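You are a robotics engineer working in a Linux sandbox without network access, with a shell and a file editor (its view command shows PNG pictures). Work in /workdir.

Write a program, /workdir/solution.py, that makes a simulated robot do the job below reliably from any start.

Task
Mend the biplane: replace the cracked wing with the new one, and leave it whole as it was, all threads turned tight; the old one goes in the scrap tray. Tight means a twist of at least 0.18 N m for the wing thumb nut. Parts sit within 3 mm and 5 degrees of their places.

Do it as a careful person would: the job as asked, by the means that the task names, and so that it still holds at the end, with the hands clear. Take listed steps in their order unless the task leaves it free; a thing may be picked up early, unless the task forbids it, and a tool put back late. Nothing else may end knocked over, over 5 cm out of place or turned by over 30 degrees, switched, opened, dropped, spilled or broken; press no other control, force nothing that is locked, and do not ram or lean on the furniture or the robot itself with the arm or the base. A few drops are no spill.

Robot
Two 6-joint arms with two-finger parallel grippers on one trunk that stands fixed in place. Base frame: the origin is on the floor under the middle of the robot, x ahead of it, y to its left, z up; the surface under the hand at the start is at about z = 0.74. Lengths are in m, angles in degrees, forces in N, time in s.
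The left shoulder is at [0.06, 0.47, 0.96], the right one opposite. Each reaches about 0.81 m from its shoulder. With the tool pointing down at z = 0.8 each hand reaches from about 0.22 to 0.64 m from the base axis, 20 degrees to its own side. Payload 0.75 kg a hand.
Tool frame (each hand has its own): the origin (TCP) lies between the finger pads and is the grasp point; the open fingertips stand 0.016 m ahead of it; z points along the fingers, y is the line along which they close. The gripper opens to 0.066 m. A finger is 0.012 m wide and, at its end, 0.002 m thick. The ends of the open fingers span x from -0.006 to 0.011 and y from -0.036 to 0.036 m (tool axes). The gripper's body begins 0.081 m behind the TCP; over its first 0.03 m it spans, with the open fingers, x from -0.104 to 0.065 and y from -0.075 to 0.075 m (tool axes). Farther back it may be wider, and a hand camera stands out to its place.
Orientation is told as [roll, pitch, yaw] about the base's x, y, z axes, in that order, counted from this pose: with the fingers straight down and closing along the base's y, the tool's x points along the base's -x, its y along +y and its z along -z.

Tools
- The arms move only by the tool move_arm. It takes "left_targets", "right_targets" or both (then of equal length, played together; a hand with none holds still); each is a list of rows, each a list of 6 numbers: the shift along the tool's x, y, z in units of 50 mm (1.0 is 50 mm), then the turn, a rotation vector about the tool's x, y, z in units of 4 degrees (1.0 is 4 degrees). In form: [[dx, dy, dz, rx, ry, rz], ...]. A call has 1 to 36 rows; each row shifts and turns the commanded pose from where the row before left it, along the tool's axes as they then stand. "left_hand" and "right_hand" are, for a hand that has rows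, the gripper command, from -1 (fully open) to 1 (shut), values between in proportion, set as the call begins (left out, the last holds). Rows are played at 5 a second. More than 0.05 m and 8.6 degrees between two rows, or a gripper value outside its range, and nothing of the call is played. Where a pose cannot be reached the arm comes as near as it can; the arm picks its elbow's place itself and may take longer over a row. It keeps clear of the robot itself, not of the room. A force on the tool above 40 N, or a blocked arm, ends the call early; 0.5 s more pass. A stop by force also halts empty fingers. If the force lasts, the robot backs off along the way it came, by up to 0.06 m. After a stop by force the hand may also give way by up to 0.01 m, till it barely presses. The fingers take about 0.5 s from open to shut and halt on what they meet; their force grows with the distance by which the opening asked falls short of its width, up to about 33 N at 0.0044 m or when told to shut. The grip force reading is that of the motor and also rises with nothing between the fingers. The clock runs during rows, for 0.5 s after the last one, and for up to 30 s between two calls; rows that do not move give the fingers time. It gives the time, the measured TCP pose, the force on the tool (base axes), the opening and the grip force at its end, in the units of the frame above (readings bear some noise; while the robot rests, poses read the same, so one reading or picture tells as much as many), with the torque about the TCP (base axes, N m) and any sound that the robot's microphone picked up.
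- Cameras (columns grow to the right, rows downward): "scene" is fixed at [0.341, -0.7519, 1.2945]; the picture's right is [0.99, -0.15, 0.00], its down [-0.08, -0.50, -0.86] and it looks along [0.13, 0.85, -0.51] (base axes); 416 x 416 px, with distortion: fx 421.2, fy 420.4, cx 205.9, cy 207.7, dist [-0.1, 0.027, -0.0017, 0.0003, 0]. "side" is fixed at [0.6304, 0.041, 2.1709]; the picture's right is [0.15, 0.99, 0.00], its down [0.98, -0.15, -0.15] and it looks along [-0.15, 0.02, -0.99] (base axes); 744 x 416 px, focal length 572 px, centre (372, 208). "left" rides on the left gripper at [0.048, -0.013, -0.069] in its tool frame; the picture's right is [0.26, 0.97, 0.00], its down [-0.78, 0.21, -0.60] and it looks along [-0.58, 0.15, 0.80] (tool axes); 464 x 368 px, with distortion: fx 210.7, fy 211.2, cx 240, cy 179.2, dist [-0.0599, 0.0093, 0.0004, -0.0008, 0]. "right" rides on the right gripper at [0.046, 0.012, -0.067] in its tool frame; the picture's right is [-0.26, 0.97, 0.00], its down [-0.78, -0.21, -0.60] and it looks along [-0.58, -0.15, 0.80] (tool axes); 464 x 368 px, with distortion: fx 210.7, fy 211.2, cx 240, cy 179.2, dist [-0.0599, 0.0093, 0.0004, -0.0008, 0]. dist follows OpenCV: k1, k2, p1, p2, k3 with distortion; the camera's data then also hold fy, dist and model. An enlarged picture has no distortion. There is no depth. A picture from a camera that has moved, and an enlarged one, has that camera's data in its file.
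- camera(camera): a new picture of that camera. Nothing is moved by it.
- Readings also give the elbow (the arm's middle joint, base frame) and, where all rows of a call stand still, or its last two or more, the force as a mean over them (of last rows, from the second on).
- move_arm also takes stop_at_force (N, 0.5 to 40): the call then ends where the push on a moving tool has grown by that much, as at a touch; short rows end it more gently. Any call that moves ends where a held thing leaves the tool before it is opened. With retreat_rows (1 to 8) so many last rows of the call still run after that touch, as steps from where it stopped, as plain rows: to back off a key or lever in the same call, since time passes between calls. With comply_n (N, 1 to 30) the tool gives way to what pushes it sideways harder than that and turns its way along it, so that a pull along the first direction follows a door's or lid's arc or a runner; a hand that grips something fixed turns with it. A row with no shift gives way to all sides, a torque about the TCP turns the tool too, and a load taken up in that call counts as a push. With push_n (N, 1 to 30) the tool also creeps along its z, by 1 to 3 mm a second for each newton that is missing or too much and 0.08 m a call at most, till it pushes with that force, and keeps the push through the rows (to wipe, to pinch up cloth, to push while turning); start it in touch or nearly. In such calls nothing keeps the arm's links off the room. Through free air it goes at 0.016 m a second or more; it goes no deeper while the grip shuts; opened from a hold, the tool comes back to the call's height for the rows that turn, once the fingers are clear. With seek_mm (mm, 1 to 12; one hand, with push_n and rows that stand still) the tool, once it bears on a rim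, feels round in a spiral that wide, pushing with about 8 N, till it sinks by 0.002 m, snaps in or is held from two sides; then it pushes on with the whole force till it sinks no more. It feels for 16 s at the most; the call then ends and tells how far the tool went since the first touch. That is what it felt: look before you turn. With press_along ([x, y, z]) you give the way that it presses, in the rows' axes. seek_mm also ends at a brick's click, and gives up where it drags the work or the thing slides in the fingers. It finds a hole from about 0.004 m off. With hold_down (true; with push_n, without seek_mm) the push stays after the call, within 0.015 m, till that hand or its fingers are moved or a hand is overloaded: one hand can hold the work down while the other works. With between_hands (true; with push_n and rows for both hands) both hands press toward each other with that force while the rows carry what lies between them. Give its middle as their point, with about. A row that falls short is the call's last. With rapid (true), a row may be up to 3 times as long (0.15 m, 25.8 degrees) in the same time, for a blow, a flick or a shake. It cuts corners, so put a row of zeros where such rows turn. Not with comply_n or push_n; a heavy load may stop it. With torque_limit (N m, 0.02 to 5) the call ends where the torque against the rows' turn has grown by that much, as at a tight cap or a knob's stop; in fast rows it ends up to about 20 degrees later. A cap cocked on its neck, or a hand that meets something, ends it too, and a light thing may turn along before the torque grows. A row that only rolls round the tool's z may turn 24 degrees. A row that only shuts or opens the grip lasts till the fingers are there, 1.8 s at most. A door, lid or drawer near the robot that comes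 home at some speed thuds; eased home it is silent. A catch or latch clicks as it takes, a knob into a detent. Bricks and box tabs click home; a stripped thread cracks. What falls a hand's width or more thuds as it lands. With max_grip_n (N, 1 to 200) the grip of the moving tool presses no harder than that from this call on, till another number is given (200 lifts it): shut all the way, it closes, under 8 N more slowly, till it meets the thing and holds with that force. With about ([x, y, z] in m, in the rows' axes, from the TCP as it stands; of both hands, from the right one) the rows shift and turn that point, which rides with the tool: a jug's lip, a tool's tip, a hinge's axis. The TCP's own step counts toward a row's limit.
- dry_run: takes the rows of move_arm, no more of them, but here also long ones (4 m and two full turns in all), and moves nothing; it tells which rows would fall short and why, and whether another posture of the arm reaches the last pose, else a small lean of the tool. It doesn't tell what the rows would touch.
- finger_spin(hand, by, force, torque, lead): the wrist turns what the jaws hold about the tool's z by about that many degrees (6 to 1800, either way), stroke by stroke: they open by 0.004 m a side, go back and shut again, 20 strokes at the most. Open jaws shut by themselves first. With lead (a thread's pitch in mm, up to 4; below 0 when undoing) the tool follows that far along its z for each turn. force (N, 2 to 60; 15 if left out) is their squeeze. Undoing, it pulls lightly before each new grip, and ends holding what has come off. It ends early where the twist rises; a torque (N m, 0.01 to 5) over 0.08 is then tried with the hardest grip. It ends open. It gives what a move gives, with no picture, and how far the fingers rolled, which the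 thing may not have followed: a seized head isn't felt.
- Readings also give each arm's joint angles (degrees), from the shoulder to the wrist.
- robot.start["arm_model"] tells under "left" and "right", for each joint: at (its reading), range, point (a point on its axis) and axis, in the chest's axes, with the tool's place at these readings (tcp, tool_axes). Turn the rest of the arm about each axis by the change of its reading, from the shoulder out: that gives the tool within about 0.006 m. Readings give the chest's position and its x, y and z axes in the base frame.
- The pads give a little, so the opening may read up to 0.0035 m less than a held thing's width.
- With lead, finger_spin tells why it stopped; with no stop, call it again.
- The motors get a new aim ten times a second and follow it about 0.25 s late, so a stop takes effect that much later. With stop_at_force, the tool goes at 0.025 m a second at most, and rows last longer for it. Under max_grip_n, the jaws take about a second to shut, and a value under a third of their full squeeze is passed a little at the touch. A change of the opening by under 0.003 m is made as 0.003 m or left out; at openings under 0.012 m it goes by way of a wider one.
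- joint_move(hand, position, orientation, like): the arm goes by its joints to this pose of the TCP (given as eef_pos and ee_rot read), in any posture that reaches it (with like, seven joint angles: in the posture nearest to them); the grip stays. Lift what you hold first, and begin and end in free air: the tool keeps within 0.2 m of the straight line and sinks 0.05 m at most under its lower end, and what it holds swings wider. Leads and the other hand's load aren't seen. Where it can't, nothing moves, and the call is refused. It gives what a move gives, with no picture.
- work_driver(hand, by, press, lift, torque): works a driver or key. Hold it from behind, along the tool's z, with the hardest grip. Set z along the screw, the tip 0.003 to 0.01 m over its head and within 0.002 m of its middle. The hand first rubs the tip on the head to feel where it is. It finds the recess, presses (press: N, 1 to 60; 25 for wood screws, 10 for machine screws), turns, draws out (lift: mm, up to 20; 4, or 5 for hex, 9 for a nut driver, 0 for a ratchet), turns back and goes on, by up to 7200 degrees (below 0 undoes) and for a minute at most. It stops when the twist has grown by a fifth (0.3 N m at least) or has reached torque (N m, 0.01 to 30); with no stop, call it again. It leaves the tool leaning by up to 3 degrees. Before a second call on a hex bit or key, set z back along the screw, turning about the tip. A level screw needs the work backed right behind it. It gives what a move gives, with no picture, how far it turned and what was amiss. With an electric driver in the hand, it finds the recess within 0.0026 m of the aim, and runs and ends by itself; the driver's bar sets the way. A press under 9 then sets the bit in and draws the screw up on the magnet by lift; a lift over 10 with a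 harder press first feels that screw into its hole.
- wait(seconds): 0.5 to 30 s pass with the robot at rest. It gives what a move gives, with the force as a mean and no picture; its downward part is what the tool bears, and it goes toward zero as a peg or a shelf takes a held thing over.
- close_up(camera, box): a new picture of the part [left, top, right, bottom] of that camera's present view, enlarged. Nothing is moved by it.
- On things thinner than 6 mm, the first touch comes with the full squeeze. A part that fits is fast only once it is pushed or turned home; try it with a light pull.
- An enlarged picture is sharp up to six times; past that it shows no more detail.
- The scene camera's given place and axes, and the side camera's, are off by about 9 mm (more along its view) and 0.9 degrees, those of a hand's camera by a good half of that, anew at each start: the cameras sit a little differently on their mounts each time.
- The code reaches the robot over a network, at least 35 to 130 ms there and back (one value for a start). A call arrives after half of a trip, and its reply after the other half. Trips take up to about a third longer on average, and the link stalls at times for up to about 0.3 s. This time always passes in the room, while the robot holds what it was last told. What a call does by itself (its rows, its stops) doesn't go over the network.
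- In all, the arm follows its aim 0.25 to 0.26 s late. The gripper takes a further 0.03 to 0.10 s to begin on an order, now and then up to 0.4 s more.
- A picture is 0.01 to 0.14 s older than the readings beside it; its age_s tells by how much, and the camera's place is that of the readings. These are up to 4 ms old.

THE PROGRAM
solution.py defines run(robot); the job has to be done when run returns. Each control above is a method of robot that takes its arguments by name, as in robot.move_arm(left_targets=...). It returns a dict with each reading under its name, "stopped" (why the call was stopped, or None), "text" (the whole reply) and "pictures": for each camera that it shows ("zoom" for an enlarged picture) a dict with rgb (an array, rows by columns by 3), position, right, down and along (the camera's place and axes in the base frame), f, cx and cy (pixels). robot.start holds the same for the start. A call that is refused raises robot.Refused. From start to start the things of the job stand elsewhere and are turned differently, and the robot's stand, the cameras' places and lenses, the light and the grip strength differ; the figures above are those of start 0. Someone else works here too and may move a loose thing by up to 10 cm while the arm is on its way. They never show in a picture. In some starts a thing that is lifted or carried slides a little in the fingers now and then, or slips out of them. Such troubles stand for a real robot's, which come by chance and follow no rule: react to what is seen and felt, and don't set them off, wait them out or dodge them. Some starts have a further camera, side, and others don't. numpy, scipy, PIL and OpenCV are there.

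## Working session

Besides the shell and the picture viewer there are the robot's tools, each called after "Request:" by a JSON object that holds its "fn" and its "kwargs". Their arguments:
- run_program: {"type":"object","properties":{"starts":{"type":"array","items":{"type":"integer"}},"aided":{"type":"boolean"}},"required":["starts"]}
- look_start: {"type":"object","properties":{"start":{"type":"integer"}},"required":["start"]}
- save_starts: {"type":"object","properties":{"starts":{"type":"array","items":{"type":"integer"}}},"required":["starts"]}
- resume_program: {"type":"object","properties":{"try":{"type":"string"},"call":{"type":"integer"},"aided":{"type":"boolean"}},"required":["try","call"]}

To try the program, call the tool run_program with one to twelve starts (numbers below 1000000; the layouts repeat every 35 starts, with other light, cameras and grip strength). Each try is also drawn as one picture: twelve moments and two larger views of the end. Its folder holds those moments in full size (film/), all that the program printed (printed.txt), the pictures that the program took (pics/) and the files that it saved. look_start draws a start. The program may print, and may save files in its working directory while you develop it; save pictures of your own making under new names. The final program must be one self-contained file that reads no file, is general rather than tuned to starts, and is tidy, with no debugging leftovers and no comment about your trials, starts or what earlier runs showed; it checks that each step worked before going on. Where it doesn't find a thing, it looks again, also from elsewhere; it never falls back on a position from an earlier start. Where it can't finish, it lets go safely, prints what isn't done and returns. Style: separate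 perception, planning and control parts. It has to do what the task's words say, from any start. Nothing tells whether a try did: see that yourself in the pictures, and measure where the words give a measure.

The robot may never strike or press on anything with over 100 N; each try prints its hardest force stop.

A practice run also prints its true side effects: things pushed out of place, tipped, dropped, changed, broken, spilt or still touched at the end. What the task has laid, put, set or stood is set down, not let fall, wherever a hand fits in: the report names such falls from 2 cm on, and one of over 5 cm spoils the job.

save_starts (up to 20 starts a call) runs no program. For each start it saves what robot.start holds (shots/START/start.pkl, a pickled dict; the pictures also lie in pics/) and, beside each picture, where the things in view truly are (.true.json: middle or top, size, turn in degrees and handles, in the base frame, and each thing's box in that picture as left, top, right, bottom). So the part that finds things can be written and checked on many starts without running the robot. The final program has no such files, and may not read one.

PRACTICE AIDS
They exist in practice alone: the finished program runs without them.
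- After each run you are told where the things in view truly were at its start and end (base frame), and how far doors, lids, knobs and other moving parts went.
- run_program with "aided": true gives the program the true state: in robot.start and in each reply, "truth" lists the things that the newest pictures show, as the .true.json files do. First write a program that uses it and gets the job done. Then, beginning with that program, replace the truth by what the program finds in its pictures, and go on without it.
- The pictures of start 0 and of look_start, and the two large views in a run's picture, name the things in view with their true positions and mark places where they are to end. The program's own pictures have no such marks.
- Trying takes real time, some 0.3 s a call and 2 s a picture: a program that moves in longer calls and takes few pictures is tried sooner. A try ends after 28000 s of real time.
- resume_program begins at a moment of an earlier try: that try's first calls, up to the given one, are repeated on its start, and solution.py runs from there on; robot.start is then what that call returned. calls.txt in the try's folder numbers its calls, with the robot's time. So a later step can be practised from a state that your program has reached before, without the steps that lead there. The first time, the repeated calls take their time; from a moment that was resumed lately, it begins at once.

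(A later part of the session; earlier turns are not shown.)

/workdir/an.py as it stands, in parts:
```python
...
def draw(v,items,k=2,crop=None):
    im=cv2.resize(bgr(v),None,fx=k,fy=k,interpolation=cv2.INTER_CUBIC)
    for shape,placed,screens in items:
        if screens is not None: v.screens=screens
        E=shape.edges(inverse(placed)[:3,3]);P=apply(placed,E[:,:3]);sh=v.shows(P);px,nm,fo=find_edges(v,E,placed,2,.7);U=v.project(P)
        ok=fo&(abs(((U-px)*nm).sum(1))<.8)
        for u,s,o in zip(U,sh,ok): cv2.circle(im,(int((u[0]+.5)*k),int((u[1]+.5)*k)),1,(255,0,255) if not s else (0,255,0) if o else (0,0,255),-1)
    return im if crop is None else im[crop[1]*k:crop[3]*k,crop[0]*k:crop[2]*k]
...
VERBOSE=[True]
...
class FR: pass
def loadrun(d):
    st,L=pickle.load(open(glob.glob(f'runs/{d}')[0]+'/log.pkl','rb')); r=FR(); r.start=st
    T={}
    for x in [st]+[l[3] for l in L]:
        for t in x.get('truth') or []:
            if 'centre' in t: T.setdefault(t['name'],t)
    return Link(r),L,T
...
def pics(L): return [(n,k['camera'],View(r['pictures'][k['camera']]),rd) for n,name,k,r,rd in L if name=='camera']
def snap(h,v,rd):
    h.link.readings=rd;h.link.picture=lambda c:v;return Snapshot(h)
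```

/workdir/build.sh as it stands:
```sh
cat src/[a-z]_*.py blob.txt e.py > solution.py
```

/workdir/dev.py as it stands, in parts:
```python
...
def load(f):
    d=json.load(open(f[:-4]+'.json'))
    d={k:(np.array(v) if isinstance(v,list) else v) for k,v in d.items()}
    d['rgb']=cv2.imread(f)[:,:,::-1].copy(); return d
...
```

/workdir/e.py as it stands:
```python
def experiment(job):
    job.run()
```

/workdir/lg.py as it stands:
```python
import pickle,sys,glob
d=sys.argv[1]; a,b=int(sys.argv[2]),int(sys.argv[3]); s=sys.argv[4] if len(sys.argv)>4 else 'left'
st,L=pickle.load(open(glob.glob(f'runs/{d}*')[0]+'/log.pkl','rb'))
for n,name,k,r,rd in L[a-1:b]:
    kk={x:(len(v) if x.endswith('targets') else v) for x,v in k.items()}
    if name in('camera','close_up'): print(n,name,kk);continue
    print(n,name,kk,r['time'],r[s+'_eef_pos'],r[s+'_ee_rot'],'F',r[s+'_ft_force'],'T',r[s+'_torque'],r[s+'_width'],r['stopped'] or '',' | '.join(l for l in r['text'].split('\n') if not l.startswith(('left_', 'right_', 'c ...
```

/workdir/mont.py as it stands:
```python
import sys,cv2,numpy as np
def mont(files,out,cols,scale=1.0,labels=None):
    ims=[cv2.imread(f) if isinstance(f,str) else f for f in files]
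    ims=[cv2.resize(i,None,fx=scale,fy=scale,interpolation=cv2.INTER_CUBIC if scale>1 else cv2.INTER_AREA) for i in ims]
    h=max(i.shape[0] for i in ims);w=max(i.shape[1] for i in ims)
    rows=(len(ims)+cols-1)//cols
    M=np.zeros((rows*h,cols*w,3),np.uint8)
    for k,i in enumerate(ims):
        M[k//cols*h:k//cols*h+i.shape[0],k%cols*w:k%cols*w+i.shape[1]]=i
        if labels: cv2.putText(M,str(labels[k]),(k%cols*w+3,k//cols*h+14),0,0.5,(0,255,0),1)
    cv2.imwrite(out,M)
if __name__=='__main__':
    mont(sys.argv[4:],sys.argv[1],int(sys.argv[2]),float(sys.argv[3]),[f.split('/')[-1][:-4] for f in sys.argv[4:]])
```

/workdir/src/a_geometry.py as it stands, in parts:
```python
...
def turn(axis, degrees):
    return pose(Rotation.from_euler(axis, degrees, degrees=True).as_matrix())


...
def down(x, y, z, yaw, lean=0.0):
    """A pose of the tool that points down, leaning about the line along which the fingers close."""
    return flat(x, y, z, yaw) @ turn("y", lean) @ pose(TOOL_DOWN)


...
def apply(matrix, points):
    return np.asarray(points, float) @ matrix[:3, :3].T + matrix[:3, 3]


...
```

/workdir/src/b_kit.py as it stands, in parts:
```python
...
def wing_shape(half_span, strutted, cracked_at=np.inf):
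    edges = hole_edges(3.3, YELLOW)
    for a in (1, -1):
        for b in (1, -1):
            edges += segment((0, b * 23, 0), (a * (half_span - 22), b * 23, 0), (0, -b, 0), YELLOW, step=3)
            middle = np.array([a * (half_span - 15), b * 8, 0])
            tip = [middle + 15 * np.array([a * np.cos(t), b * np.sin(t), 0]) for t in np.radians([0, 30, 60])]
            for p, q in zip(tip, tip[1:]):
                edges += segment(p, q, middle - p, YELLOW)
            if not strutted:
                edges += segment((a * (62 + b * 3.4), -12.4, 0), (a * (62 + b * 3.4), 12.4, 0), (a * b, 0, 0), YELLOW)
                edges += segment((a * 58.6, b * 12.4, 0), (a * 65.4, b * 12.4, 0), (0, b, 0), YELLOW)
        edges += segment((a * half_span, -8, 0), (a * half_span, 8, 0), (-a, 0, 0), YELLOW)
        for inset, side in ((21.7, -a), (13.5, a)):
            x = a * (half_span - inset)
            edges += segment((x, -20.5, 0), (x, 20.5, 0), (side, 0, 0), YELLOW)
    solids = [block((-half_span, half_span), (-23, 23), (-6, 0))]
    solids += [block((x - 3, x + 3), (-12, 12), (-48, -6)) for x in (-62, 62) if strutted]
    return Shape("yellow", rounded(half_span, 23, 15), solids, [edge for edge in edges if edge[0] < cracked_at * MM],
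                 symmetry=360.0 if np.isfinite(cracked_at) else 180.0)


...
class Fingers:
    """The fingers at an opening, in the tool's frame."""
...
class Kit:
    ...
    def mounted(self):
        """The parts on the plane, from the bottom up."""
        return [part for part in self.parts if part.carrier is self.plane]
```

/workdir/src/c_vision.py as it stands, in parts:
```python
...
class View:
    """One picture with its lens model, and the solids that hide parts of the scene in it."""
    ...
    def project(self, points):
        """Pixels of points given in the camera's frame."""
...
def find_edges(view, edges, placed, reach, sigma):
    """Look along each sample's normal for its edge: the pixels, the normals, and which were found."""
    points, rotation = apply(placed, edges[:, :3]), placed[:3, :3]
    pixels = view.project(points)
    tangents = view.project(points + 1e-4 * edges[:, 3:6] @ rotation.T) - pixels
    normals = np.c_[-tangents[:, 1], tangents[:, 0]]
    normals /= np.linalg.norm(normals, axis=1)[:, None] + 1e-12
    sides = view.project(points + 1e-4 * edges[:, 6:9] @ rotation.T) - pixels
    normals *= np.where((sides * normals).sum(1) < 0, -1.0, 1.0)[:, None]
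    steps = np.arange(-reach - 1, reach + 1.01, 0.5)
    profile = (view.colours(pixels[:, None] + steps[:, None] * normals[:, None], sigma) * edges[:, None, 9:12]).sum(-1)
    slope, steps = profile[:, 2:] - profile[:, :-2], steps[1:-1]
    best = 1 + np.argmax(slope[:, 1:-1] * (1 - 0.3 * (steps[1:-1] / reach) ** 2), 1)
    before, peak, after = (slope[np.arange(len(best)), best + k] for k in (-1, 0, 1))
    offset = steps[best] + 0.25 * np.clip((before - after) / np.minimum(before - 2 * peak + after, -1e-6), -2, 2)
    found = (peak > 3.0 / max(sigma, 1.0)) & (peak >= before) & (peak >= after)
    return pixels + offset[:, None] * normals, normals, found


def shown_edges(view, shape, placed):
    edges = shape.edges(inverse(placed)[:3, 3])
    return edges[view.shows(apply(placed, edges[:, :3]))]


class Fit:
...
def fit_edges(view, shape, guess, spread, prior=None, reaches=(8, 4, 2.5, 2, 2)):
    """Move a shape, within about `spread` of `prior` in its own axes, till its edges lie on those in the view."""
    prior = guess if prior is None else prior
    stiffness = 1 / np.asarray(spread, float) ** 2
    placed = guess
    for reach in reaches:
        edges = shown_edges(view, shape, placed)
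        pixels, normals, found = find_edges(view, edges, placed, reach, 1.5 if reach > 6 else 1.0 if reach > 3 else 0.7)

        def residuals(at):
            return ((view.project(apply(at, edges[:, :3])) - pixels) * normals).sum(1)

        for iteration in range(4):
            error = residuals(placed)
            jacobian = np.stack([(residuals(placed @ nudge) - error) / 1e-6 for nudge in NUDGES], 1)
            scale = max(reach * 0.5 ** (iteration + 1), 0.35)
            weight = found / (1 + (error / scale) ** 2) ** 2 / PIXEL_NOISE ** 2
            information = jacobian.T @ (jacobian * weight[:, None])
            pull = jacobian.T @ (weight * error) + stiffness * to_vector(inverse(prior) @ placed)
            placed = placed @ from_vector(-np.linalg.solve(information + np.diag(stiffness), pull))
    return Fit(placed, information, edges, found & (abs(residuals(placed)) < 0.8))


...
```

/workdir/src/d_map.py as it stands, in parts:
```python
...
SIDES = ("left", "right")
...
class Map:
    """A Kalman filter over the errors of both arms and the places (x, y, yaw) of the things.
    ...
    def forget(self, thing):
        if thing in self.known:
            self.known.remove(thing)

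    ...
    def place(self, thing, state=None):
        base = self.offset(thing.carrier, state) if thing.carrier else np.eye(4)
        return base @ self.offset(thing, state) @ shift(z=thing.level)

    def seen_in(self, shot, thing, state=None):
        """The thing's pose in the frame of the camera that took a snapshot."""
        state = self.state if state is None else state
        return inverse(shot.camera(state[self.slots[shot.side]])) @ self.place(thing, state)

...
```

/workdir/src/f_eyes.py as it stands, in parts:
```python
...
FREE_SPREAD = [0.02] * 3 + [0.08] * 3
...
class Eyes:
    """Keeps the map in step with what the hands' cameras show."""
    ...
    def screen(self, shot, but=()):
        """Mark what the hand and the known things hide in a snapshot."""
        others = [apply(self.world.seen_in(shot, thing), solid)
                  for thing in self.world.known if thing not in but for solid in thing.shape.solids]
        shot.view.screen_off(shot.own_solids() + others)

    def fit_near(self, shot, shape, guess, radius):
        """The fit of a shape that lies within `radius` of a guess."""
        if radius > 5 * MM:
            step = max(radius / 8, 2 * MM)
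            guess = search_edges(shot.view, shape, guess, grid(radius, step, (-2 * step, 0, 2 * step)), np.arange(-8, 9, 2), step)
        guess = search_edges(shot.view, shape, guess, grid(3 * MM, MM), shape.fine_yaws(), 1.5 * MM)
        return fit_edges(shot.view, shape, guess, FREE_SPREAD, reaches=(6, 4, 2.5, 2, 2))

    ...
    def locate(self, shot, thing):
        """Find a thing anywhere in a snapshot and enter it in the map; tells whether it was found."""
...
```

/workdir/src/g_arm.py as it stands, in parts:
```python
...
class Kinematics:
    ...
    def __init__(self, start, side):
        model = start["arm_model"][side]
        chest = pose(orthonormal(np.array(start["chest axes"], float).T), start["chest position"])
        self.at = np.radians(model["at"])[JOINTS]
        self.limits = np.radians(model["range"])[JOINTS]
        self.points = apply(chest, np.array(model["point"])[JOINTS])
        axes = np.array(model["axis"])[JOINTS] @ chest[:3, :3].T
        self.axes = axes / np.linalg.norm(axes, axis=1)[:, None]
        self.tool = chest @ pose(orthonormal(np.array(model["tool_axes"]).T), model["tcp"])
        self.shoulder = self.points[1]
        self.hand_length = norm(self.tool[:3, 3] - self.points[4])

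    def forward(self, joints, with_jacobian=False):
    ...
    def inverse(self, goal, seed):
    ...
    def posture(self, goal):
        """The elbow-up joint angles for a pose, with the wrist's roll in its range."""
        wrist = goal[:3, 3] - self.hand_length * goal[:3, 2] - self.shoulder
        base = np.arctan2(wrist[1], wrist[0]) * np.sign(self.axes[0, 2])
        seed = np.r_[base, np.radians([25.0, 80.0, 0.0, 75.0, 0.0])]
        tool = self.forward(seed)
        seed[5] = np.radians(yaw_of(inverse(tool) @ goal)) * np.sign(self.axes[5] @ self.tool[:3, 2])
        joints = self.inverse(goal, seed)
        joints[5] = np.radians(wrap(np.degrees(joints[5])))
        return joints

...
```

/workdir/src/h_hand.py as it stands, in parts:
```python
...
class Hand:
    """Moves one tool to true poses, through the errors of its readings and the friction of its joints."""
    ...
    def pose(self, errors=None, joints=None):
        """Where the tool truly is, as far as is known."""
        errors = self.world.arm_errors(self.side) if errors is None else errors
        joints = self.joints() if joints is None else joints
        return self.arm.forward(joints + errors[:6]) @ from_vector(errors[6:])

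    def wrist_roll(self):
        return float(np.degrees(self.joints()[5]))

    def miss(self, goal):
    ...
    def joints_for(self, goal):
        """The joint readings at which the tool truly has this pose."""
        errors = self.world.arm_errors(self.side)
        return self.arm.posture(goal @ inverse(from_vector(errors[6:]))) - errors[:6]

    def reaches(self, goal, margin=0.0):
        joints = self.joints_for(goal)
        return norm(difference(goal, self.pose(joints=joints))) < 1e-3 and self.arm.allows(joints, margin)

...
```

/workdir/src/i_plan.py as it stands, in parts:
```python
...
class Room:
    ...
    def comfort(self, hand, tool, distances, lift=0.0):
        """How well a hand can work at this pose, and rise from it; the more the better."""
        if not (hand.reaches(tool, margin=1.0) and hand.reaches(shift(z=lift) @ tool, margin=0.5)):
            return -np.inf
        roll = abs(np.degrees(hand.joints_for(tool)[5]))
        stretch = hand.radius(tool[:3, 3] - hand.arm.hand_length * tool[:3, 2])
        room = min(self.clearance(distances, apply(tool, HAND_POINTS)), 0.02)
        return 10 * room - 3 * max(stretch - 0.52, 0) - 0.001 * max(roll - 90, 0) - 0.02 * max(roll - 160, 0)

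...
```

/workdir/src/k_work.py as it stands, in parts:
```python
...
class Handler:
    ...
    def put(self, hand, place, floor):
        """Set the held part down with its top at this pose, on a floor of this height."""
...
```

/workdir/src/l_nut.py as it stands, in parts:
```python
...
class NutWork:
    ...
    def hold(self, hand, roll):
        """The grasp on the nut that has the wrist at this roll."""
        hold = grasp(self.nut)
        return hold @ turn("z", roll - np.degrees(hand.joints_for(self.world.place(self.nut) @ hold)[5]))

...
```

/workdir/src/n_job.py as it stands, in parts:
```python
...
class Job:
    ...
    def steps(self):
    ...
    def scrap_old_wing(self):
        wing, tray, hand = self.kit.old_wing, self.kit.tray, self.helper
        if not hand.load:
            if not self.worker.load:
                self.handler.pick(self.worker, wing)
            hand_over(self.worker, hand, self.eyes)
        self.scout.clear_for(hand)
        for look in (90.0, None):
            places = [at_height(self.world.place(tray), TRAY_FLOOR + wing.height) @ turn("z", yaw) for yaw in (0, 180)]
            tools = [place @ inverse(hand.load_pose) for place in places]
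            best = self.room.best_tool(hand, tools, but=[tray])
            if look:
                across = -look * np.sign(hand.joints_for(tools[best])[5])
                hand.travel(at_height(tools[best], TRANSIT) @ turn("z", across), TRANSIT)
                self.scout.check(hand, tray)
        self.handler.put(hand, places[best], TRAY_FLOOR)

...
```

```bash
cd /workdir && cat >> an.py <<'E'
import io
class Load(pickle.Unpickler):
    def persistent_load(self,n): return self.robot if n=='robot' else None if n=='none' else globals()[n]
def loadck(d,k):
    st,L=pickle.load(open(glob.glob(f'runs/{d}')[0]+'/log.pkl','rb'));r=FR();r.start=st
    f=open(glob.glob(f'runs/{d}')[0]+f'/ck_{k}.pkl','rb');pickle.load(f);l=Load(f);l.robot=r;job,T=l.load()
    return job,{x[0]:x for x in L},T
def shot_at(job,L,n):
    _,name,k,r,rd=L[n];h=job.hands[SIDES.index(k['camera'])];return snap(h,View(r['pictures'][k['camera']]),rd)
def probe(*a): pass
E
cat > t20.py <<'E'
from an import *
job,L,T=loadck('018_start4',2);K=job.kit;E=job.eyes;ims=[]
for n in (25,27,37):
    s=shot_at(job,L,n);it=[]
    for th in (K.upper_wing,K.plane):
        E.screen(s,but=[th]);g=job.world.seen_in(s,th);f=E.fit_near(s,th.shape,g,0.016 if n==37 else 0);it.append((th.shape,f.placed,s.view.screens));print(n,th.name,f.matched,f.share)
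    it.append((Fingers(L[n][4]['left_width']),inverse(s.hand.mount),[]))
    ims.append(draw(s.view,it))
ims.append(draw(View(job.link.robot.start['pictures']['left']),[(Fingers(.066),inverse(s.hand.mount),[])]))
mont(ims,'tmp/m.png',2)
p=L[25][3]['pictures']['left'];print({k:v for k,v in p.items() if k!='rgb'})
E
python3 t20.py
```

```text
25 upper wing 152 0.5980392156862745
25 biplane 43 0.4
27 upper wing 128 0.5675675675675675
27 biplane 57 0.5813953488372093
37 upper wing 72 0.6142857142857143
37 biplane 20 0.0
{'position': array([0.37, 0.17, 1.  ]), 'right': array([ 0.98,  0.22, -0.  ]), 'down': array([ 0.18, -0.79,  0.58]), 'along': array([ 0.12, -0.57, -0.81]), 'f': 210.7, 'cx': 240.0, 'cy': 179.2, 'fy': 211.2, 'dist': array([-0.06,  0.01,  0.  , -0.  ,  0.  ]), 'model': 'radial', 'age_s': 0.03}
```

View /workdir/tmp/m.png

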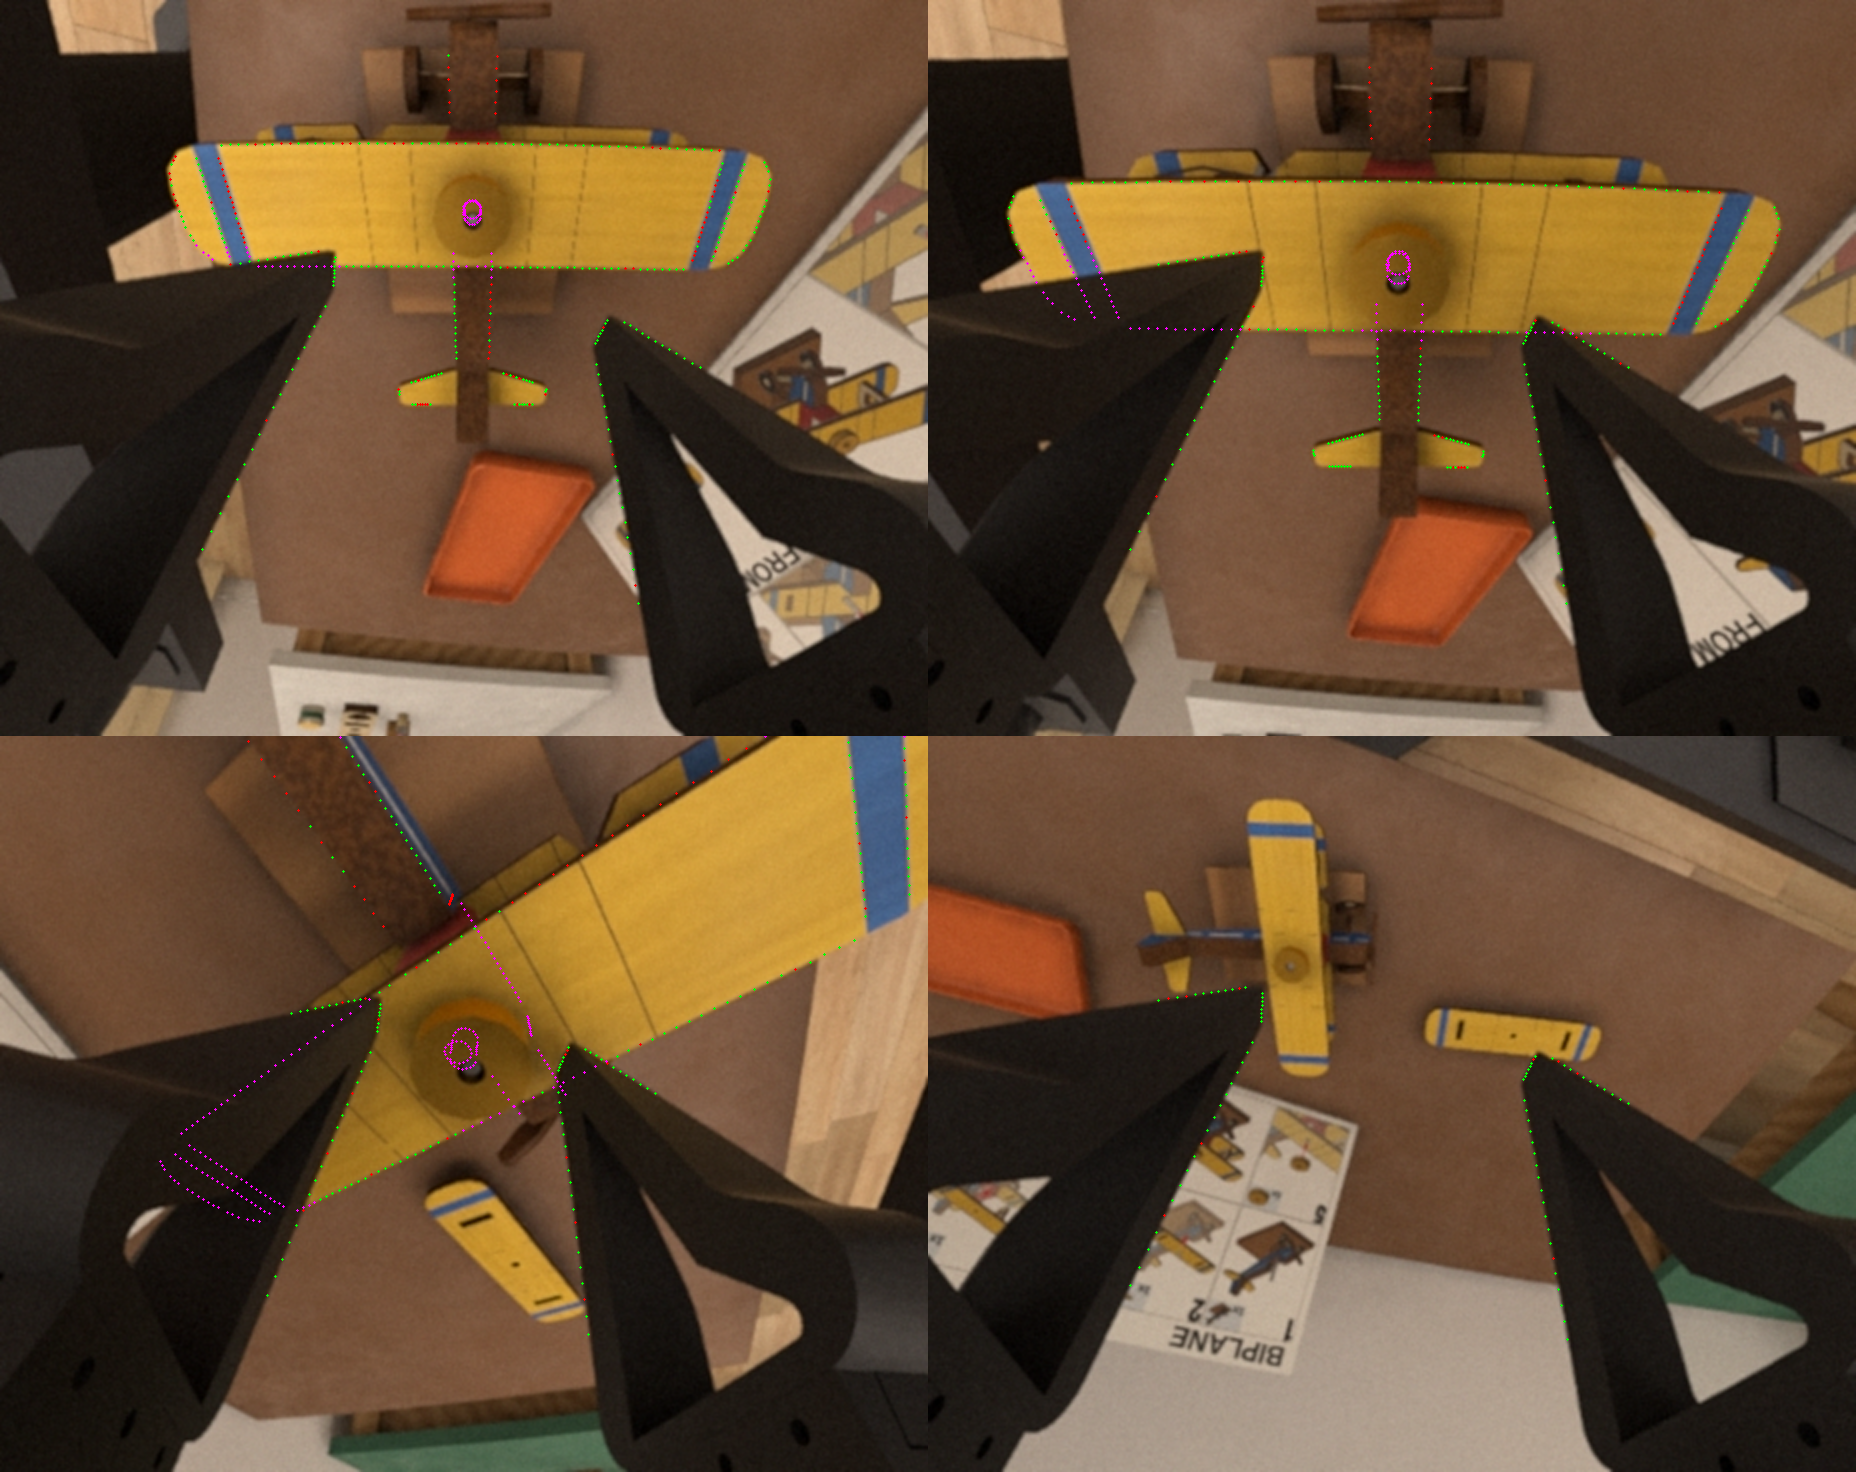

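```bash
cd /workdir && cat > t20.py <<'E'
from an import *
def res(v,shape,placed):
    E=shown_edges(v,shape,placed);px,nm,fo=find_edges(v,E,placed,3,.7);r=((px-v.project(apply(placed,E[:,:3])))*nm).sum(1)
    G={}
    for e,x,f in zip(E,r,fo):
        k=('y%+.0f'%(e[1]*1e3),'L' if e[0]>0 else 'R') if abs(e[3])>.99 else ('x%+.0f'%(e[0]*1e3),) if abs(e[4])>.99 else ('c',np.sign(e[0]),np.sign(e[1]))
        G.setdefault(k,[]).append(x if f else np.nan)
    return ' '.join(f"{''.join(str(a)[:5] for a in k)}:{np.nanmedian(x):.1f}±{np.nanstd(x):.1f}({np.isnan(x).sum()}/{len(x)})" for k,x in sorted(G.items(),key=str) if len(x)>2)
if __name__=='__main__':
  ims=[]
  for run,ns in (('018_start4',(25,27)),('018_start0',(29,31))):
    job,L,T=loadck(run,2);K=job.kit;E=job.eyes
    for n in ns:
        s=shot_at(job,L,n);th=K.upper_wing
        E.screen(s,but=[th]);g=job.world.seen_in(s,th);f=E.fit_near(s,th.shape,g,0);print(run,n,res(s.view,th.shape,f.placed))
        if n in(25,29):
            c=s.view.project(apply(f.placed,[(.095,0,0)]))[0].astype(int);ims.append(draw(s.view,[(th.shape,f.placed,None)],6,(max(c[0]-50,0),max(c[1]-45,0),max(c[0]-50,0)+100,max(c[1]-45,0)+90)))
  mont(ims,'tmp/m.png',2)
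E
python3 t20.py 2>/dev/null
```

```text
018_start4 25 c-1.0-1.0:-0.1±0.1(1/6) c-1.01.0:0.0±0.1(0/6) c1.0-1.0:-0.9±0.1(1/6) x+112:-0.0±0.3(2/7) x+90:1.0±0.1(5/17) x+98:-0.0±0.1(0/17) x-112:-0.0±0.0(0/7) x-90:0.9±0.1(5/20) x-98:-0.0±0.1(1/20) y+23L:-0.0±0.1(0/15) y+23R:-0.0±0.2(0/27) y-23L:-0.1±0.4(3/29) y-23R:0.0±0.4(1/29)
018_start4 27 c-1.0-1.0:-0.0±0.1(1/6) c-1.01.0:-0.1±0.2(1/6) c1.0-1.0:-0.1±0.1(0/6) x+90:1.6±0.1(3/7) x+98:-0.5±0.1(1/7) x-112:-0.1±0.1(1/7) x-90:1.0±0.1(7/20) x-98:-0.1±0.1(0/20) y+23L:-0.0±0.1(0/12) y+23R:0.0±0.1(0/17) y-23L:-0.0±0.3(4/29) y-23R:-0.0±0.3(2/29)
018_start0 29 c1.0-1.0:-0.1±0.1(1/6) c1.01.0:-0.1±0.1(0/6) x+112:-0.1±0.0(0/7) x+90:0.5±0.1(2/20) x+98:0.0±0.1(0/20) y+23L:0.0±0.1(0/29) y+23R:-0.0±0.1(0/27) y-23L:0.1±0.2(3/29) y-23R:-0.0±0.1(1/17)
018_start0 31 c1.0-1.0:-0.0±0.1(1/6) c1.01.0:-0.1±0.1(0/6) x+112:-0.0±0.1(1/7) x+90:0.6±0.1(4/20) x+98:0.1±0.1(2/20) y+23L:0.0±0.1(0/29) y+23R:-0.0±0.1(0/26) y-23L:0.0±0.2(3/29) y-23R:-0.0±0.1(0/16)
```

View /workdir/tmp/m.png

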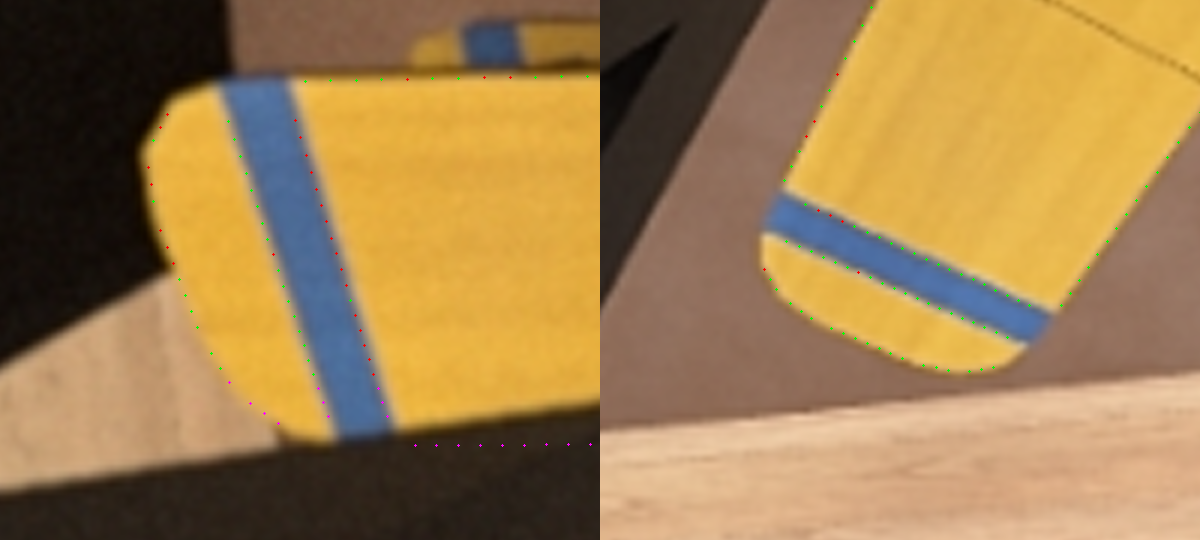

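```bash
cd /workdir && python3 - <<'E'
p='src/c_vision.py';s=open(p).read()
s=s.replace('''    best = 1 + np.argmax(slope[:, 1:-1] * (1 - 0.3 * (steps[1:-1] / reach) ** 2), 1)
''','''    peaks = (slope[:, 1:-1] >= slope[:, :-2]) & (slope[:, 1:-1] >= slope[:, 2:])
    best = 1 + np.argmax(peaks * slope[:, 1:-1] * (1 - 0.3 * (steps[1:-1] / reach) ** 2), 1)
''')
s=s.replace("found & (abs(residuals(placed)) < 0.8))","found & (abs(residuals(placed)) < 1.0))")
open(p,'w').write(s)
p='src/h_hand.py';s=open(p).read()
s=s.replace('''    def wrist_roll(self):
        return float(np.degrees(self.joints()[5]))
''','''    def wrist_roll(self, goal=None):
        """How far the wrist is rolled about the tool's z, now or at a pose."""
        joints = self.joints() if goal is None else self.joints_for(goal)
        return float(np.degrees(joints[5]) * self.arm.roll_sign)
''')
open(p,'w').write(s)
p='src/g_arm.py';s=open(p).read()
s=s.replace('''        self.shoulder = self.points[1]
''','''        self.shoulder = self.points[1]
        self.roll_sign = np.sign(self.axes[5] @ self.tool[:3, 2])
''').replace("* np.sign(self.axes[5] @ self.tool[:3, 2])\n        joints","* self.roll_sign\n        joints")
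open(p,'w').write(s)
for p,a,b in(('src/l_nut.py','np.degrees(hand.joints_for(self.world.place(self.nut) @ hold)[5])','hand.wrist_roll(self.world.place(self.nut) @ hold)'),('src/i_plan.py','np.degrees(hand.joints_for(tool)[5])','hand.wrist_roll(tool)'),('src/n_job.py','hand.joints_for(tools[best])[5]','hand.wrist_roll(tools[best])')):
    s=open(p).read();assert a in s;open(p,'w').write(s.replace(a,b))
E
cat > t21.py <<'E'
from an import *
import copy
VERBOSE[0]=False
def mmres(v,shape,placed,G):
    E=shown_edges(v,shape,placed);px,nm,fo=find_edges(v,E,placed,3,.7);U=v.project(apply(placed,E[:,:3]));r=((px-U)*nm).sum(1)
    sc=((v.project(apply(placed,E[:,:3]+1e-3*E[:,6:9]))-U)*nm).sum(1);g={}
    for e,x,f,c in zip(E,r,fo,sc):
        k='y%.1f'%abs(e[1]*1e3) if abs(e[3])>.99 else 'x%.1f'%abs(e[0]*1e3) if abs(e[4])>.99 else 'hole' if abs(e[0])<.01 else 'c%.0f'%(abs(e[3])*10)
        if f: g.setdefault(k,[]).append((x/c,c))
    for k,x in g.items():
        if len(x)>4: G.setdefault(k,[]).append(np.median(x,0))
G={'u':{},'n':{}}
def one(E,s,th,tag):
    E.screen(s,but=[th]);f=E.fit_near(s,th.shape,E.world.seen_in(s,th),0.016)
    if f.share<.4: return
    o=copy.copy(th.shape);S=o.samples;hs=abs(S[:,0]).max();o.samples=S[(abs(S[:,1])>.0225)|(abs(S[:,0])>hs-.0132)]
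    V=shown_edges(s.view,o,f.placed)
    if (V[:,0]>hs-.001).sum()<4 or (V[:,0]<-hs+.001).sum()<4: return
    f=fit_edges(s.view,o,f.placed,FREE_SPREAD,reaches=(3,3));mmres(s.view,th.shape,f.placed,G[tag])
for st in range(35,47):
    link,L,T=loadrun(f'017_start{st}');K=Kit();W=Map(K.things);H={x:Hand(link,W,x) for x in SIDES};E=Eyes(K,W)
    for p in K.mounted(): W.put(p,np.eye(4),.0003,2.);W.forget(p)
    A=[snap(H[c],v,rd) for n,c,v,rd in pics(L) if c!='scene']
    for th,tag,ss in((K.new_wing,'n',[A[6],A[5],A[-1]]),(K.upper_wing,'u',[A[7],A[8]])):
        for s in ss:
            if E.locate(s,th): one(E,s,th,tag)
for t,g in G.items():
    for k,x in sorted(g.items()): x=np.array(x);print(t,k,len(x),'%.2f±%.2f'%(np.median(x[:,0]),np.std(x[:,0])),'scale',x[:,1].mean().round(1))
E
python3 t21.py
```

```text
n c3 7 0.11±0.06 scale 0.5
n c7 7 0.09±0.08 scale 0.5
n hole 7 -0.73±0.69 scale 0.5
n x100.0 7 -0.10±0.06 scale 0.5
n x58.6 7 -0.06±0.42 scale 0.5
n x65.4 7 -0.33±0.31 scale 0.5
n x78.3 7 1.20±0.21 scale 0.5
n x86.5 7 -0.16±0.17 scale 0.5
n y12.4 7 -0.93±0.51 scale 0.5
n y23.0 7 -0.00±0.02 scale 0.5
```

```bash
cd /workdir && sed -i 's/<4 or (V\[:,0\]<-hs+.001).sum()<4/<4 and (V[:,0]<-hs+.001).sum()<4/' t21.py && sed -i 's/if E.locate(s,th): one(E,s,th,tag)/if E.locate(s,th): one(E,s,th,tag)\n            else: print("noloc",st,tag)/' t21.py && python3 t21.py
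```

```text
noloc 36 n
noloc 36 n
noloc 37 n
noloc 37 n
noloc 39 u
noloc 40 n
noloc 40 n
noloc 42 n
noloc 43 n
noloc 44 n
noloc 45 n
noloc 46 n
u c3 12 0.00±0.10 scale 0.7
u c7 11 0.10±0.20 scale 0.8
u x112.0 16 -0.03±0.13 scale 0.7
u x90.3 18 0.59±0.29 scale 0.8
u x98.5 18 -0.04±0.24 scale 0.8
u y23.0 18 0.00±0.01 scale 1.3
n c3 25 0.04±0.15 scale 0.7
n c7 25 0.06±0.11 scale 0.7
n hole 21 -0.51±0.79 scale 1.0
n x100.0 25 -0.06±0.06 scale 0.6
n x58.6 25 -0.38±0.45 scale 0.8
n x65.4 25 -0.31±0.33 scale 0.7
n x78.3 25 0.82±0.30 scale 0.7
n x86.5 25 -0.04±0.14 scale 0.7
n y12.4 25 -0.78±0.65 scale 0.8
n y23.0 25 -0.00±0.02 scale 0.8
```

```bash
cd /workdir && sed -i 's/((21.7, -a), (13.5, a))/((22.35, -a), (13.5, a))/' src/b_kit.py && sed -i 's/(iteration + 1), 0.35)/(iteration + 1), 0.5)/' src/c_vision.py && sh build.sh && cat > sum.sh <<'E'
# usage: sh sum.sh RUNGLOB [extra grep -v pattern]
for x in runs/$1*; do echo "== $x"; grep -v -E " move | update | servo [0-9]| load |guess|facing|spot${2:+|$2}" $x/out.txt | grep -v -E '^ +(File|[~^]|[a-z])' | cut -c1-190; done
E
```

```text
(no output)
```

Request:
{"fn": "run_program", "kwargs": {"starts": [0,4], "aided": true}}

```text
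start 0: the program ran to its end; ended at 233 s after 150 calls; force stops 0; side effects: none; picture: runs/019_start0/film.png
truly, at the start (base frame, m): biplane fuselage middle [0.451, 0.126, 0.799], turned 140.0 degrees; new wing middle [0.472, 0.361, 0.757], turned -72.0 degrees; red cabin block middle [0.473, 0.152, 0.822], turned 140.0 degrees; upper wing middle [0.473, 0.152, 0.822], turned 140.0 degrees; wing thumb nut middle [0.473, 0.152, 0.852], turned 140.0 degrees; cracked wing middle [0.473, 0.152, 0.801], turned 140.0 degrees; scrap tray top [0.55, -0.2, 0.744], turned -90.0 degrees; scrap tray middle [0.55, -0.2, 0.751], turned -90.0 degrees
truly, at the end (base frame, m): biplane fuselage middle [0.451, 0.127, 0.799], turned 142.0 degrees; new wing middle [0.472, 0.361, 0.757], turned -72.0 degrees; upper wing middle [0.56, 0.443, 0.764], turned 120.0 degrees; wing thumb nut middle [0.401, 0.54, 0.746], turned 45.0 degrees; cracked wing middle [0.472, 0.153, 0.801], turned 141.0 degrees; scrap tray top [0.55, -0.2, 0.744], turned -90.0 degrees; wing rest middle [0.472, 0.361, 0.747], turned -72.0 degrees; leaflet middle [0.776, 0.101, 0.873], turned -82.0 degrees; scrap tray middle [0.55, -0.2, 0.751], turned -90.0 degrees
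EXC <run_path>.Dropped: the cracked wing slipped out of the fingers

start 4: the program ran to its end; ended at 258 s after 158 calls; force stops 0; side effects: plane cracked is still touched; picture: runs/019_start4/film.png
truly, at the start (base frame, m): biplane fuselage middle [0.385, 0.092, 0.799], turned -166.0 degrees; new wing middle [0.424, 0.362, 0.757], turned -79.0 degrees; red cabin block middle [0.377, 0.125, 0.822], turned -166.0 degrees; upper wing middle [0.377, 0.125, 0.822], turned -166.0 degrees; wing thumb nut middle [0.377, 0.125, 0.852], turned -166.0 degrees; cracked wing middle [0.377, 0.125, 0.801], turned -166.0 degrees; scrap tray top [0.5, -0.25, 0.744], turned -90.0 degrees; wing rest middle [0.424, 0.362, 0.747], turned -79.0 degrees; scrap tray middle [0.5, -0.25, 0.751], turned -90.0 degrees
truly, at the end (base frame, m): biplane fuselage middle [0.385, 0.095, 0.799], turned -164.0 degrees; new wing middle [0.424, 0.362, 0.757], turned -79.0 degrees; red cabin block middle [0.331, 0.307, 0.758], turned -164.0 degrees; upper wing middle [0.537, 0.375, 0.764], turned 106.0 degrees; wing thumb nut middle [0.382, 0.523, 0.746], turned 132.0 degrees; cracked wing middle [0.303, 0.145, 1.007], turned 146.0 degrees; scrap tray top [0.5, -0.25, 0.744], turned -90.0 degrees; wing rest middle [0.424, 0.362, 0.747], turned -79.0 degrees; scrap tray middle [0.5, -0.25, 0.751], turned -90.0 degrees
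EXC <run_path>.Setback: the left hand was held up on its way
```

```bash
cd /workdir && sh sum.sh 019; tail -n 45 runs/019_start0/out.txt | grep -v -E '^ +(File|[~^]|[a-z])' | cut -c1-170;  tail -n 32 runs/019_start4/out.txt | grep -v -E '^ +(File|[~^]|[a-z])' | cut -c1-250; python3 lg.py 019_start0 146 150
```

```text
== runs/019_start0
0 ===== 0 find the things t 0.0
24 no sight upper wing 9 0.0
24 no sight biplane 16 0.06
24 no sight scrap tray 67 0.32
24 no sight scrap tray 2 0.0
24 no sight scrap tray 36 0.05
24 ===== 1 bring the plane within reach t 41.4
24 ===== 2 take off the thumb nut t 41.4
39 no sight biplane 33 0.48
46 no sight biplane 34 0.5
55 no sight biplane 34 0.5
61 servo FAILED [-0.11 -0.93  2.51 -0.3   0.55  0.32]
101 ===== 3 take off the upper wing t 165.5
118 ===== 4 take off the cabin t 189.2
130 servo FAILED [ 0.19  0.9   0.65 -0.01  0.08 -0.34]
141 ===== 5 put the cracked wing in the scrap tray t 218.9
144 no sight biplane 50 0.52
150 CUT stopped in row 11 (left hand): the held thing left the tool; the commanded pose is now the measured one stopped in row 11 (left hand): the held thing left the tool; the commanded pos
150 Traceback (most recent call last):
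<run_path>.Dropped: the cracked wing slipped out of the fingers

== runs/019_start4
0 ===== 0 find the things t 0.0
23 no sight new wing 50 0.4
23 ===== 1 bring the plane within reach t 43.4
23 ===== 2 take off the thumb nut t 43.4
100 ===== 3 take off the upper wing t 173.6
112 servo FAILED [0.25 0.05 0.27 0.27 0.17 0.05]
123 ===== 4 take off the cabin t 205.3
141 ===== 5 put the cracked wing in the scrap tray t 231.2
153 servo FAILED [ 0.63 -0.13  0.92  0.06 -0.06 -0.15]
158 CUT None left hand out of reach, approached as far as the arm can: row 14 (row 14: joint 6 at its end (1 is at the shoulder); short by 0.002 m and 3.0 degrees)
158 Traceback (most recent call last):
<run_path>.Setback: the left hand was held up on its way

130 servo FAILED [ 0.19  0.9   0.65 -0.01  0.08 -0.34]
132 move left [466.56 151.39 930.  ] [ 0.93 -0.9   3.3  -0.09 -0.05 -0.15] [-0.5, 2.0, -2.6]
133 load cabin 116 0.94 [-0.52 -0.17  0.23  0.04 -0.12  0.13]
134 move left [359.26 352.72 930.  ] [ 1.03  1.77 -1.74  0.46  0.59 -0.04] [2.4, -1.5, 0.1]
135 move left [359.26 352.72 796.23] [ 2.96  0.46 -1.65  0.13  0.07 -0.32] [-1.7, 1.5, -1.4]
136 load cabin 116 0.94 [ 0.02 -0.05 -0.05 -0.07 -0.02 -0.05]
137 move left [359.29 352.68 775.28] [ 0.06  1.73 -1.05  0.11  0.01 -0.04] [-1.0, 0.8, 0.6]
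139 move left [360.53 349.83 816.44] [ 0.44  1.01 -2.14  0.34  0.37 -0.34] [-0.7, 0.8, -0.6]
141 update cabin 118 0.95 [ 0.04  0.22 -0.26 -0.56  0.11  0.19] 1.7
141 ===== 5 put the cracked wing in the scrap tray t 218.9
142 move left [360.18 348.24 930.  ] [ 2.21 -0.14  0.71  0.   -0.1  -0.29] [-0.8, 1.4, -1.9]
143 move left [485.58 136.89 930.  ] [ 0.15  0.11  4.3  -0.33 -0.39 -0.17] [-9.6, 5.7, -2.5]
144 update cracked wing 154 0.96 [0.18 0.27 0.87 0.02 0.07 0.16] 0.5
144 no sight biplane 50 0.52
145 move left [485.21 136.98 836.  ] [-0.49  0.4   1.51 -0.18 -0.23 -0.26] [2.2, -2.5, -0.1]
146 update cracked wing 145 0.95 [-0.14 -0.18 -0.34 -0.03 -0.02  0.12] 0.7
146 update biplane 45 0.7 [-1.33 -0.17 -2.5   0.32  0.37 -0.24] 12.4
147 move left [485.26 137.25 811.  ] [ 0.96 -1.11  2.09 -0.3  -0.21 -0.07] [-5.6, 4.1, 0.0]
148 move left [485.26 137.25 811.  ] [-0.55  0.3  -0.16 -0.03 -0.04 -0.07] [-4.5, 2.9, -0.1]
148 servo 1 [-0.55  0.3  -0.16 -0.03 -0.04 -0.07]
150 CUT stopped in row 11 (left hand): the held thing left the tool; the commanded pose is now the measured one stopped in row 11 (left hand): the held thing left the too
150 Traceback (most recent call last):
<run_path>.Dropped: the cracked wing slipped out of the fingers

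150 move left [400.98 127.14 811.  ] [ 1.24  0.36  0.92  0.06 -0.07 -0.25] [3.1, -2.4, -0.9]
153 servo FAILED [ 0.63 -0.13  0.92  0.06 -0.06 -0.15]
155 move left [400.25 127.17 930.  ] [ 0.91  0.03  4.32 -0.35 -0.13 -0.07] [-5.1, 4.8, -3.1]
156 load cracked wing 168 0.89 [-0.21 -0.13  0.16 -0.17 -0.36 -0.03]
157 move left [ 399.34  127.14 1020.  ] [-0.51  0.87  3.15 -0.24 -0.27 -0.07] [-1.4, 1.6, -2.7]
158 CUT None left hand out of reach, approached as far as the arm can: row 14 (row 14: joint 6 at its end (1 is at the shoulder); short by 0.002 m and 3.0 degrees)
158 move left [ 268.65  142.47 1049.05] [-34.73   0.26  13.94 -15.56 -11.25 -38.54] [3.7, -7.7, -0.9]
158 Traceback (most recent call last):
<run_path>.Setback: the left hand was held up on its way

146 camera {'camera': 'left'}
147 move_arm {'left_targets': 5} 227.3 [0.4914, 0.1294, 0.809] [-0.3, -2.2, -37.4] F [-5.6, 4.1, 0.0] T [-0.12, -0.08, 0.0] 0.0657  
148 move_arm {'left_targets': 3} 228.5 [0.4929, 0.128, 0.8113] [-0.4, -2.5, -37.4] F [-4.5, 2.9, -0.1] T [-0.18, -0.15, 0.03] 0.0657  
149 move_arm {'left_targets': 1, 'left_hand': 1.0} 229.9 [0.4927, 0.1281, 0.8114] [-0.4, -2.4, -37.4] F [-5.1, 3.9, 0.0] T [-0.22, -0.15, 0.02] 0.0448  
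150 move_arm {'left_targets': 17} 233.0 [0.4912, 0.1292, 0.8854] [-0.4, -1.7, -37.5] F [-5.5, 5.4, -1.3] T [-0.01, 0.01, 0.0] 0.0 stopped in row 11 (left hand): the held thing left the tool; the commanded pose is now the measured one stopped in row 11 (left hand): the held thing left the tool; the commanded pose is now the measured one
```

View /workdir/runs/019_start4/film.png

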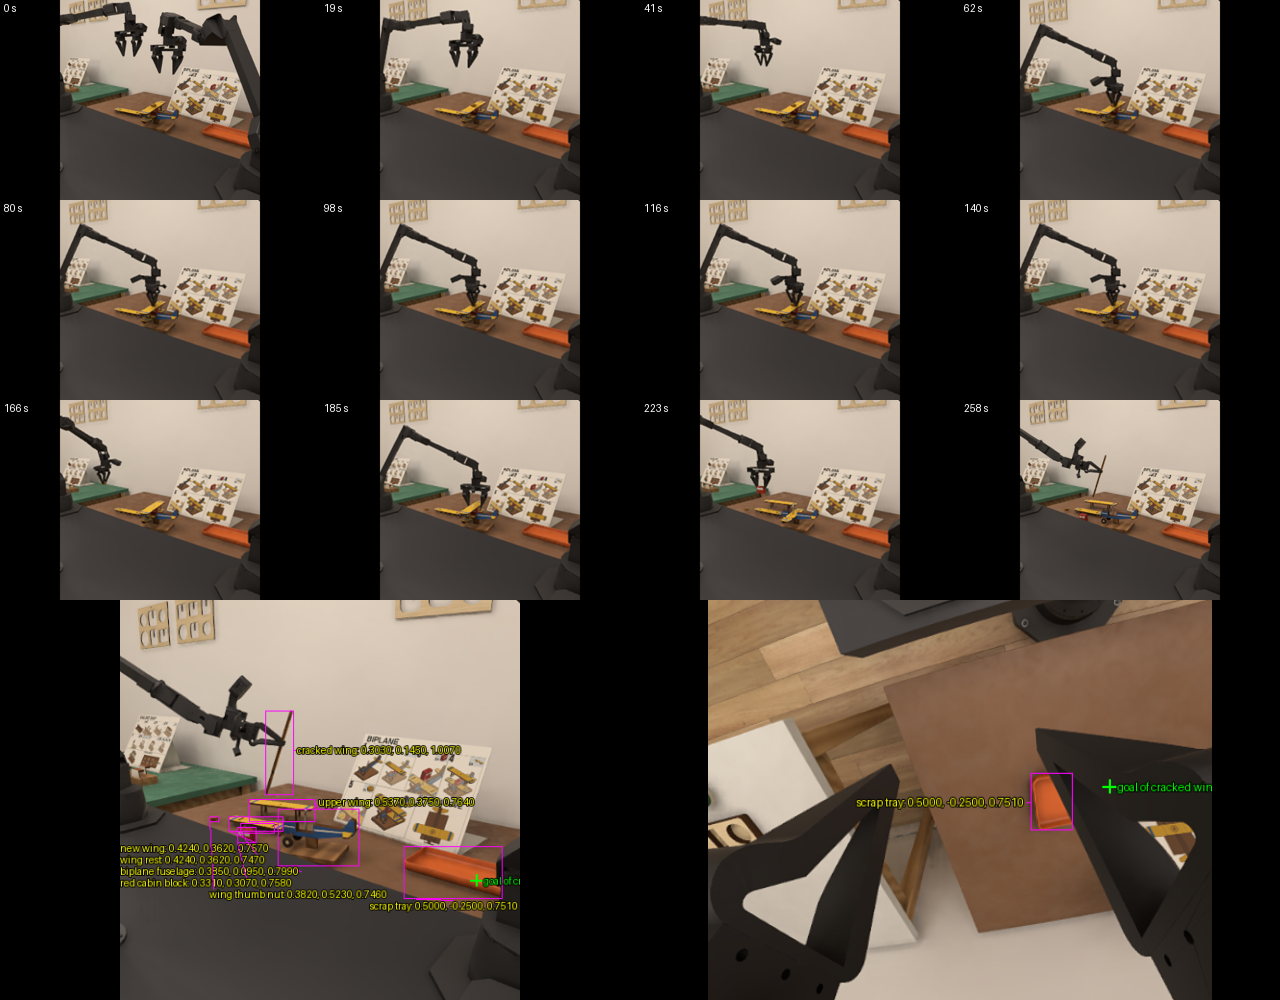

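```bash
cd /workdir && cat > t22.py <<'E'
from an import *
job,L,T=loadck('019_start4',5)
for h in job.hands:
  for x in (.30,.36):
    for r in (0,90,-90,180):
        g=down(x,0,1.05,-90*h.sign,-90)@turn('z',r)
        j=h.joints_for(g);print(h.side,x,r,np.degrees(j).round(0),h.reaches(g),'camera dir',g[:3,0].round(1))
E
python3 t22.py
```

```text
left 0.3 0 [  47.   14.  116.  125.   56. -143.] True camera dir [-0.  0. -1.]
left 0.3 90 [ 47.  14. 115. 125.  56. 127.] True camera dir [ 1.  0. -0.]
left 0.3 -90 [ 47.  13. 116. 125.  56. -53.] True camera dir [-1. -0. -0.]
left 0.3 180 [ 47.  13. 115. 124.  56.  37.] True camera dir [ 0. -0.  1.]
left 0.36 0 [  41.   20.  105.  117.   58. -136.] True camera dir [-0.  0. -1.]
left 0.36 90 [ 41.  20. 105. 117.  58. 134.] True camera dir [ 1.  0. -0.]
left 0.36 -90 [ 41.  20. 105. 117.  58. -46.] True camera dir [-1. -0. -0.]
left 0.36 180 [ 41.  20. 105. 117.  58.  44.] True camera dir [ 0. -0.  1.]
right 0.3 0 [  50.   13.  117. -231.   52. -144.] False camera dir [-0. -0. -1.]
right 0.3 90 [ 50.  12. 116. 124.  48. -50.] True camera dir [-1.  0. -0.]
right 0.3 -90 [ 49.  14. 115. 124.  55. 129.] True camera dir [ 1. -0. -0.]
right 0.3 180 [ 49.  13. 115. 120.  52.  43.] True camera dir [-0.  0.  1.]
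right 0.36 0 [  44.   19.  107. -240.   54. -136.] False camera dir [-0. -0. -1.]
right 0.36 90 [ 44.  18. 106. 116.  51. -42.] True camera dir [-1.  0. -0.]
right 0.36 -90 [ 43.  21. 105. 117.  57. 136.] True camera dir [ 1. -0. -0.]
right 0.36 180 [ 42.  20. 104. 112.  54.  50.] True camera dir [-0.  0.  1.]
```

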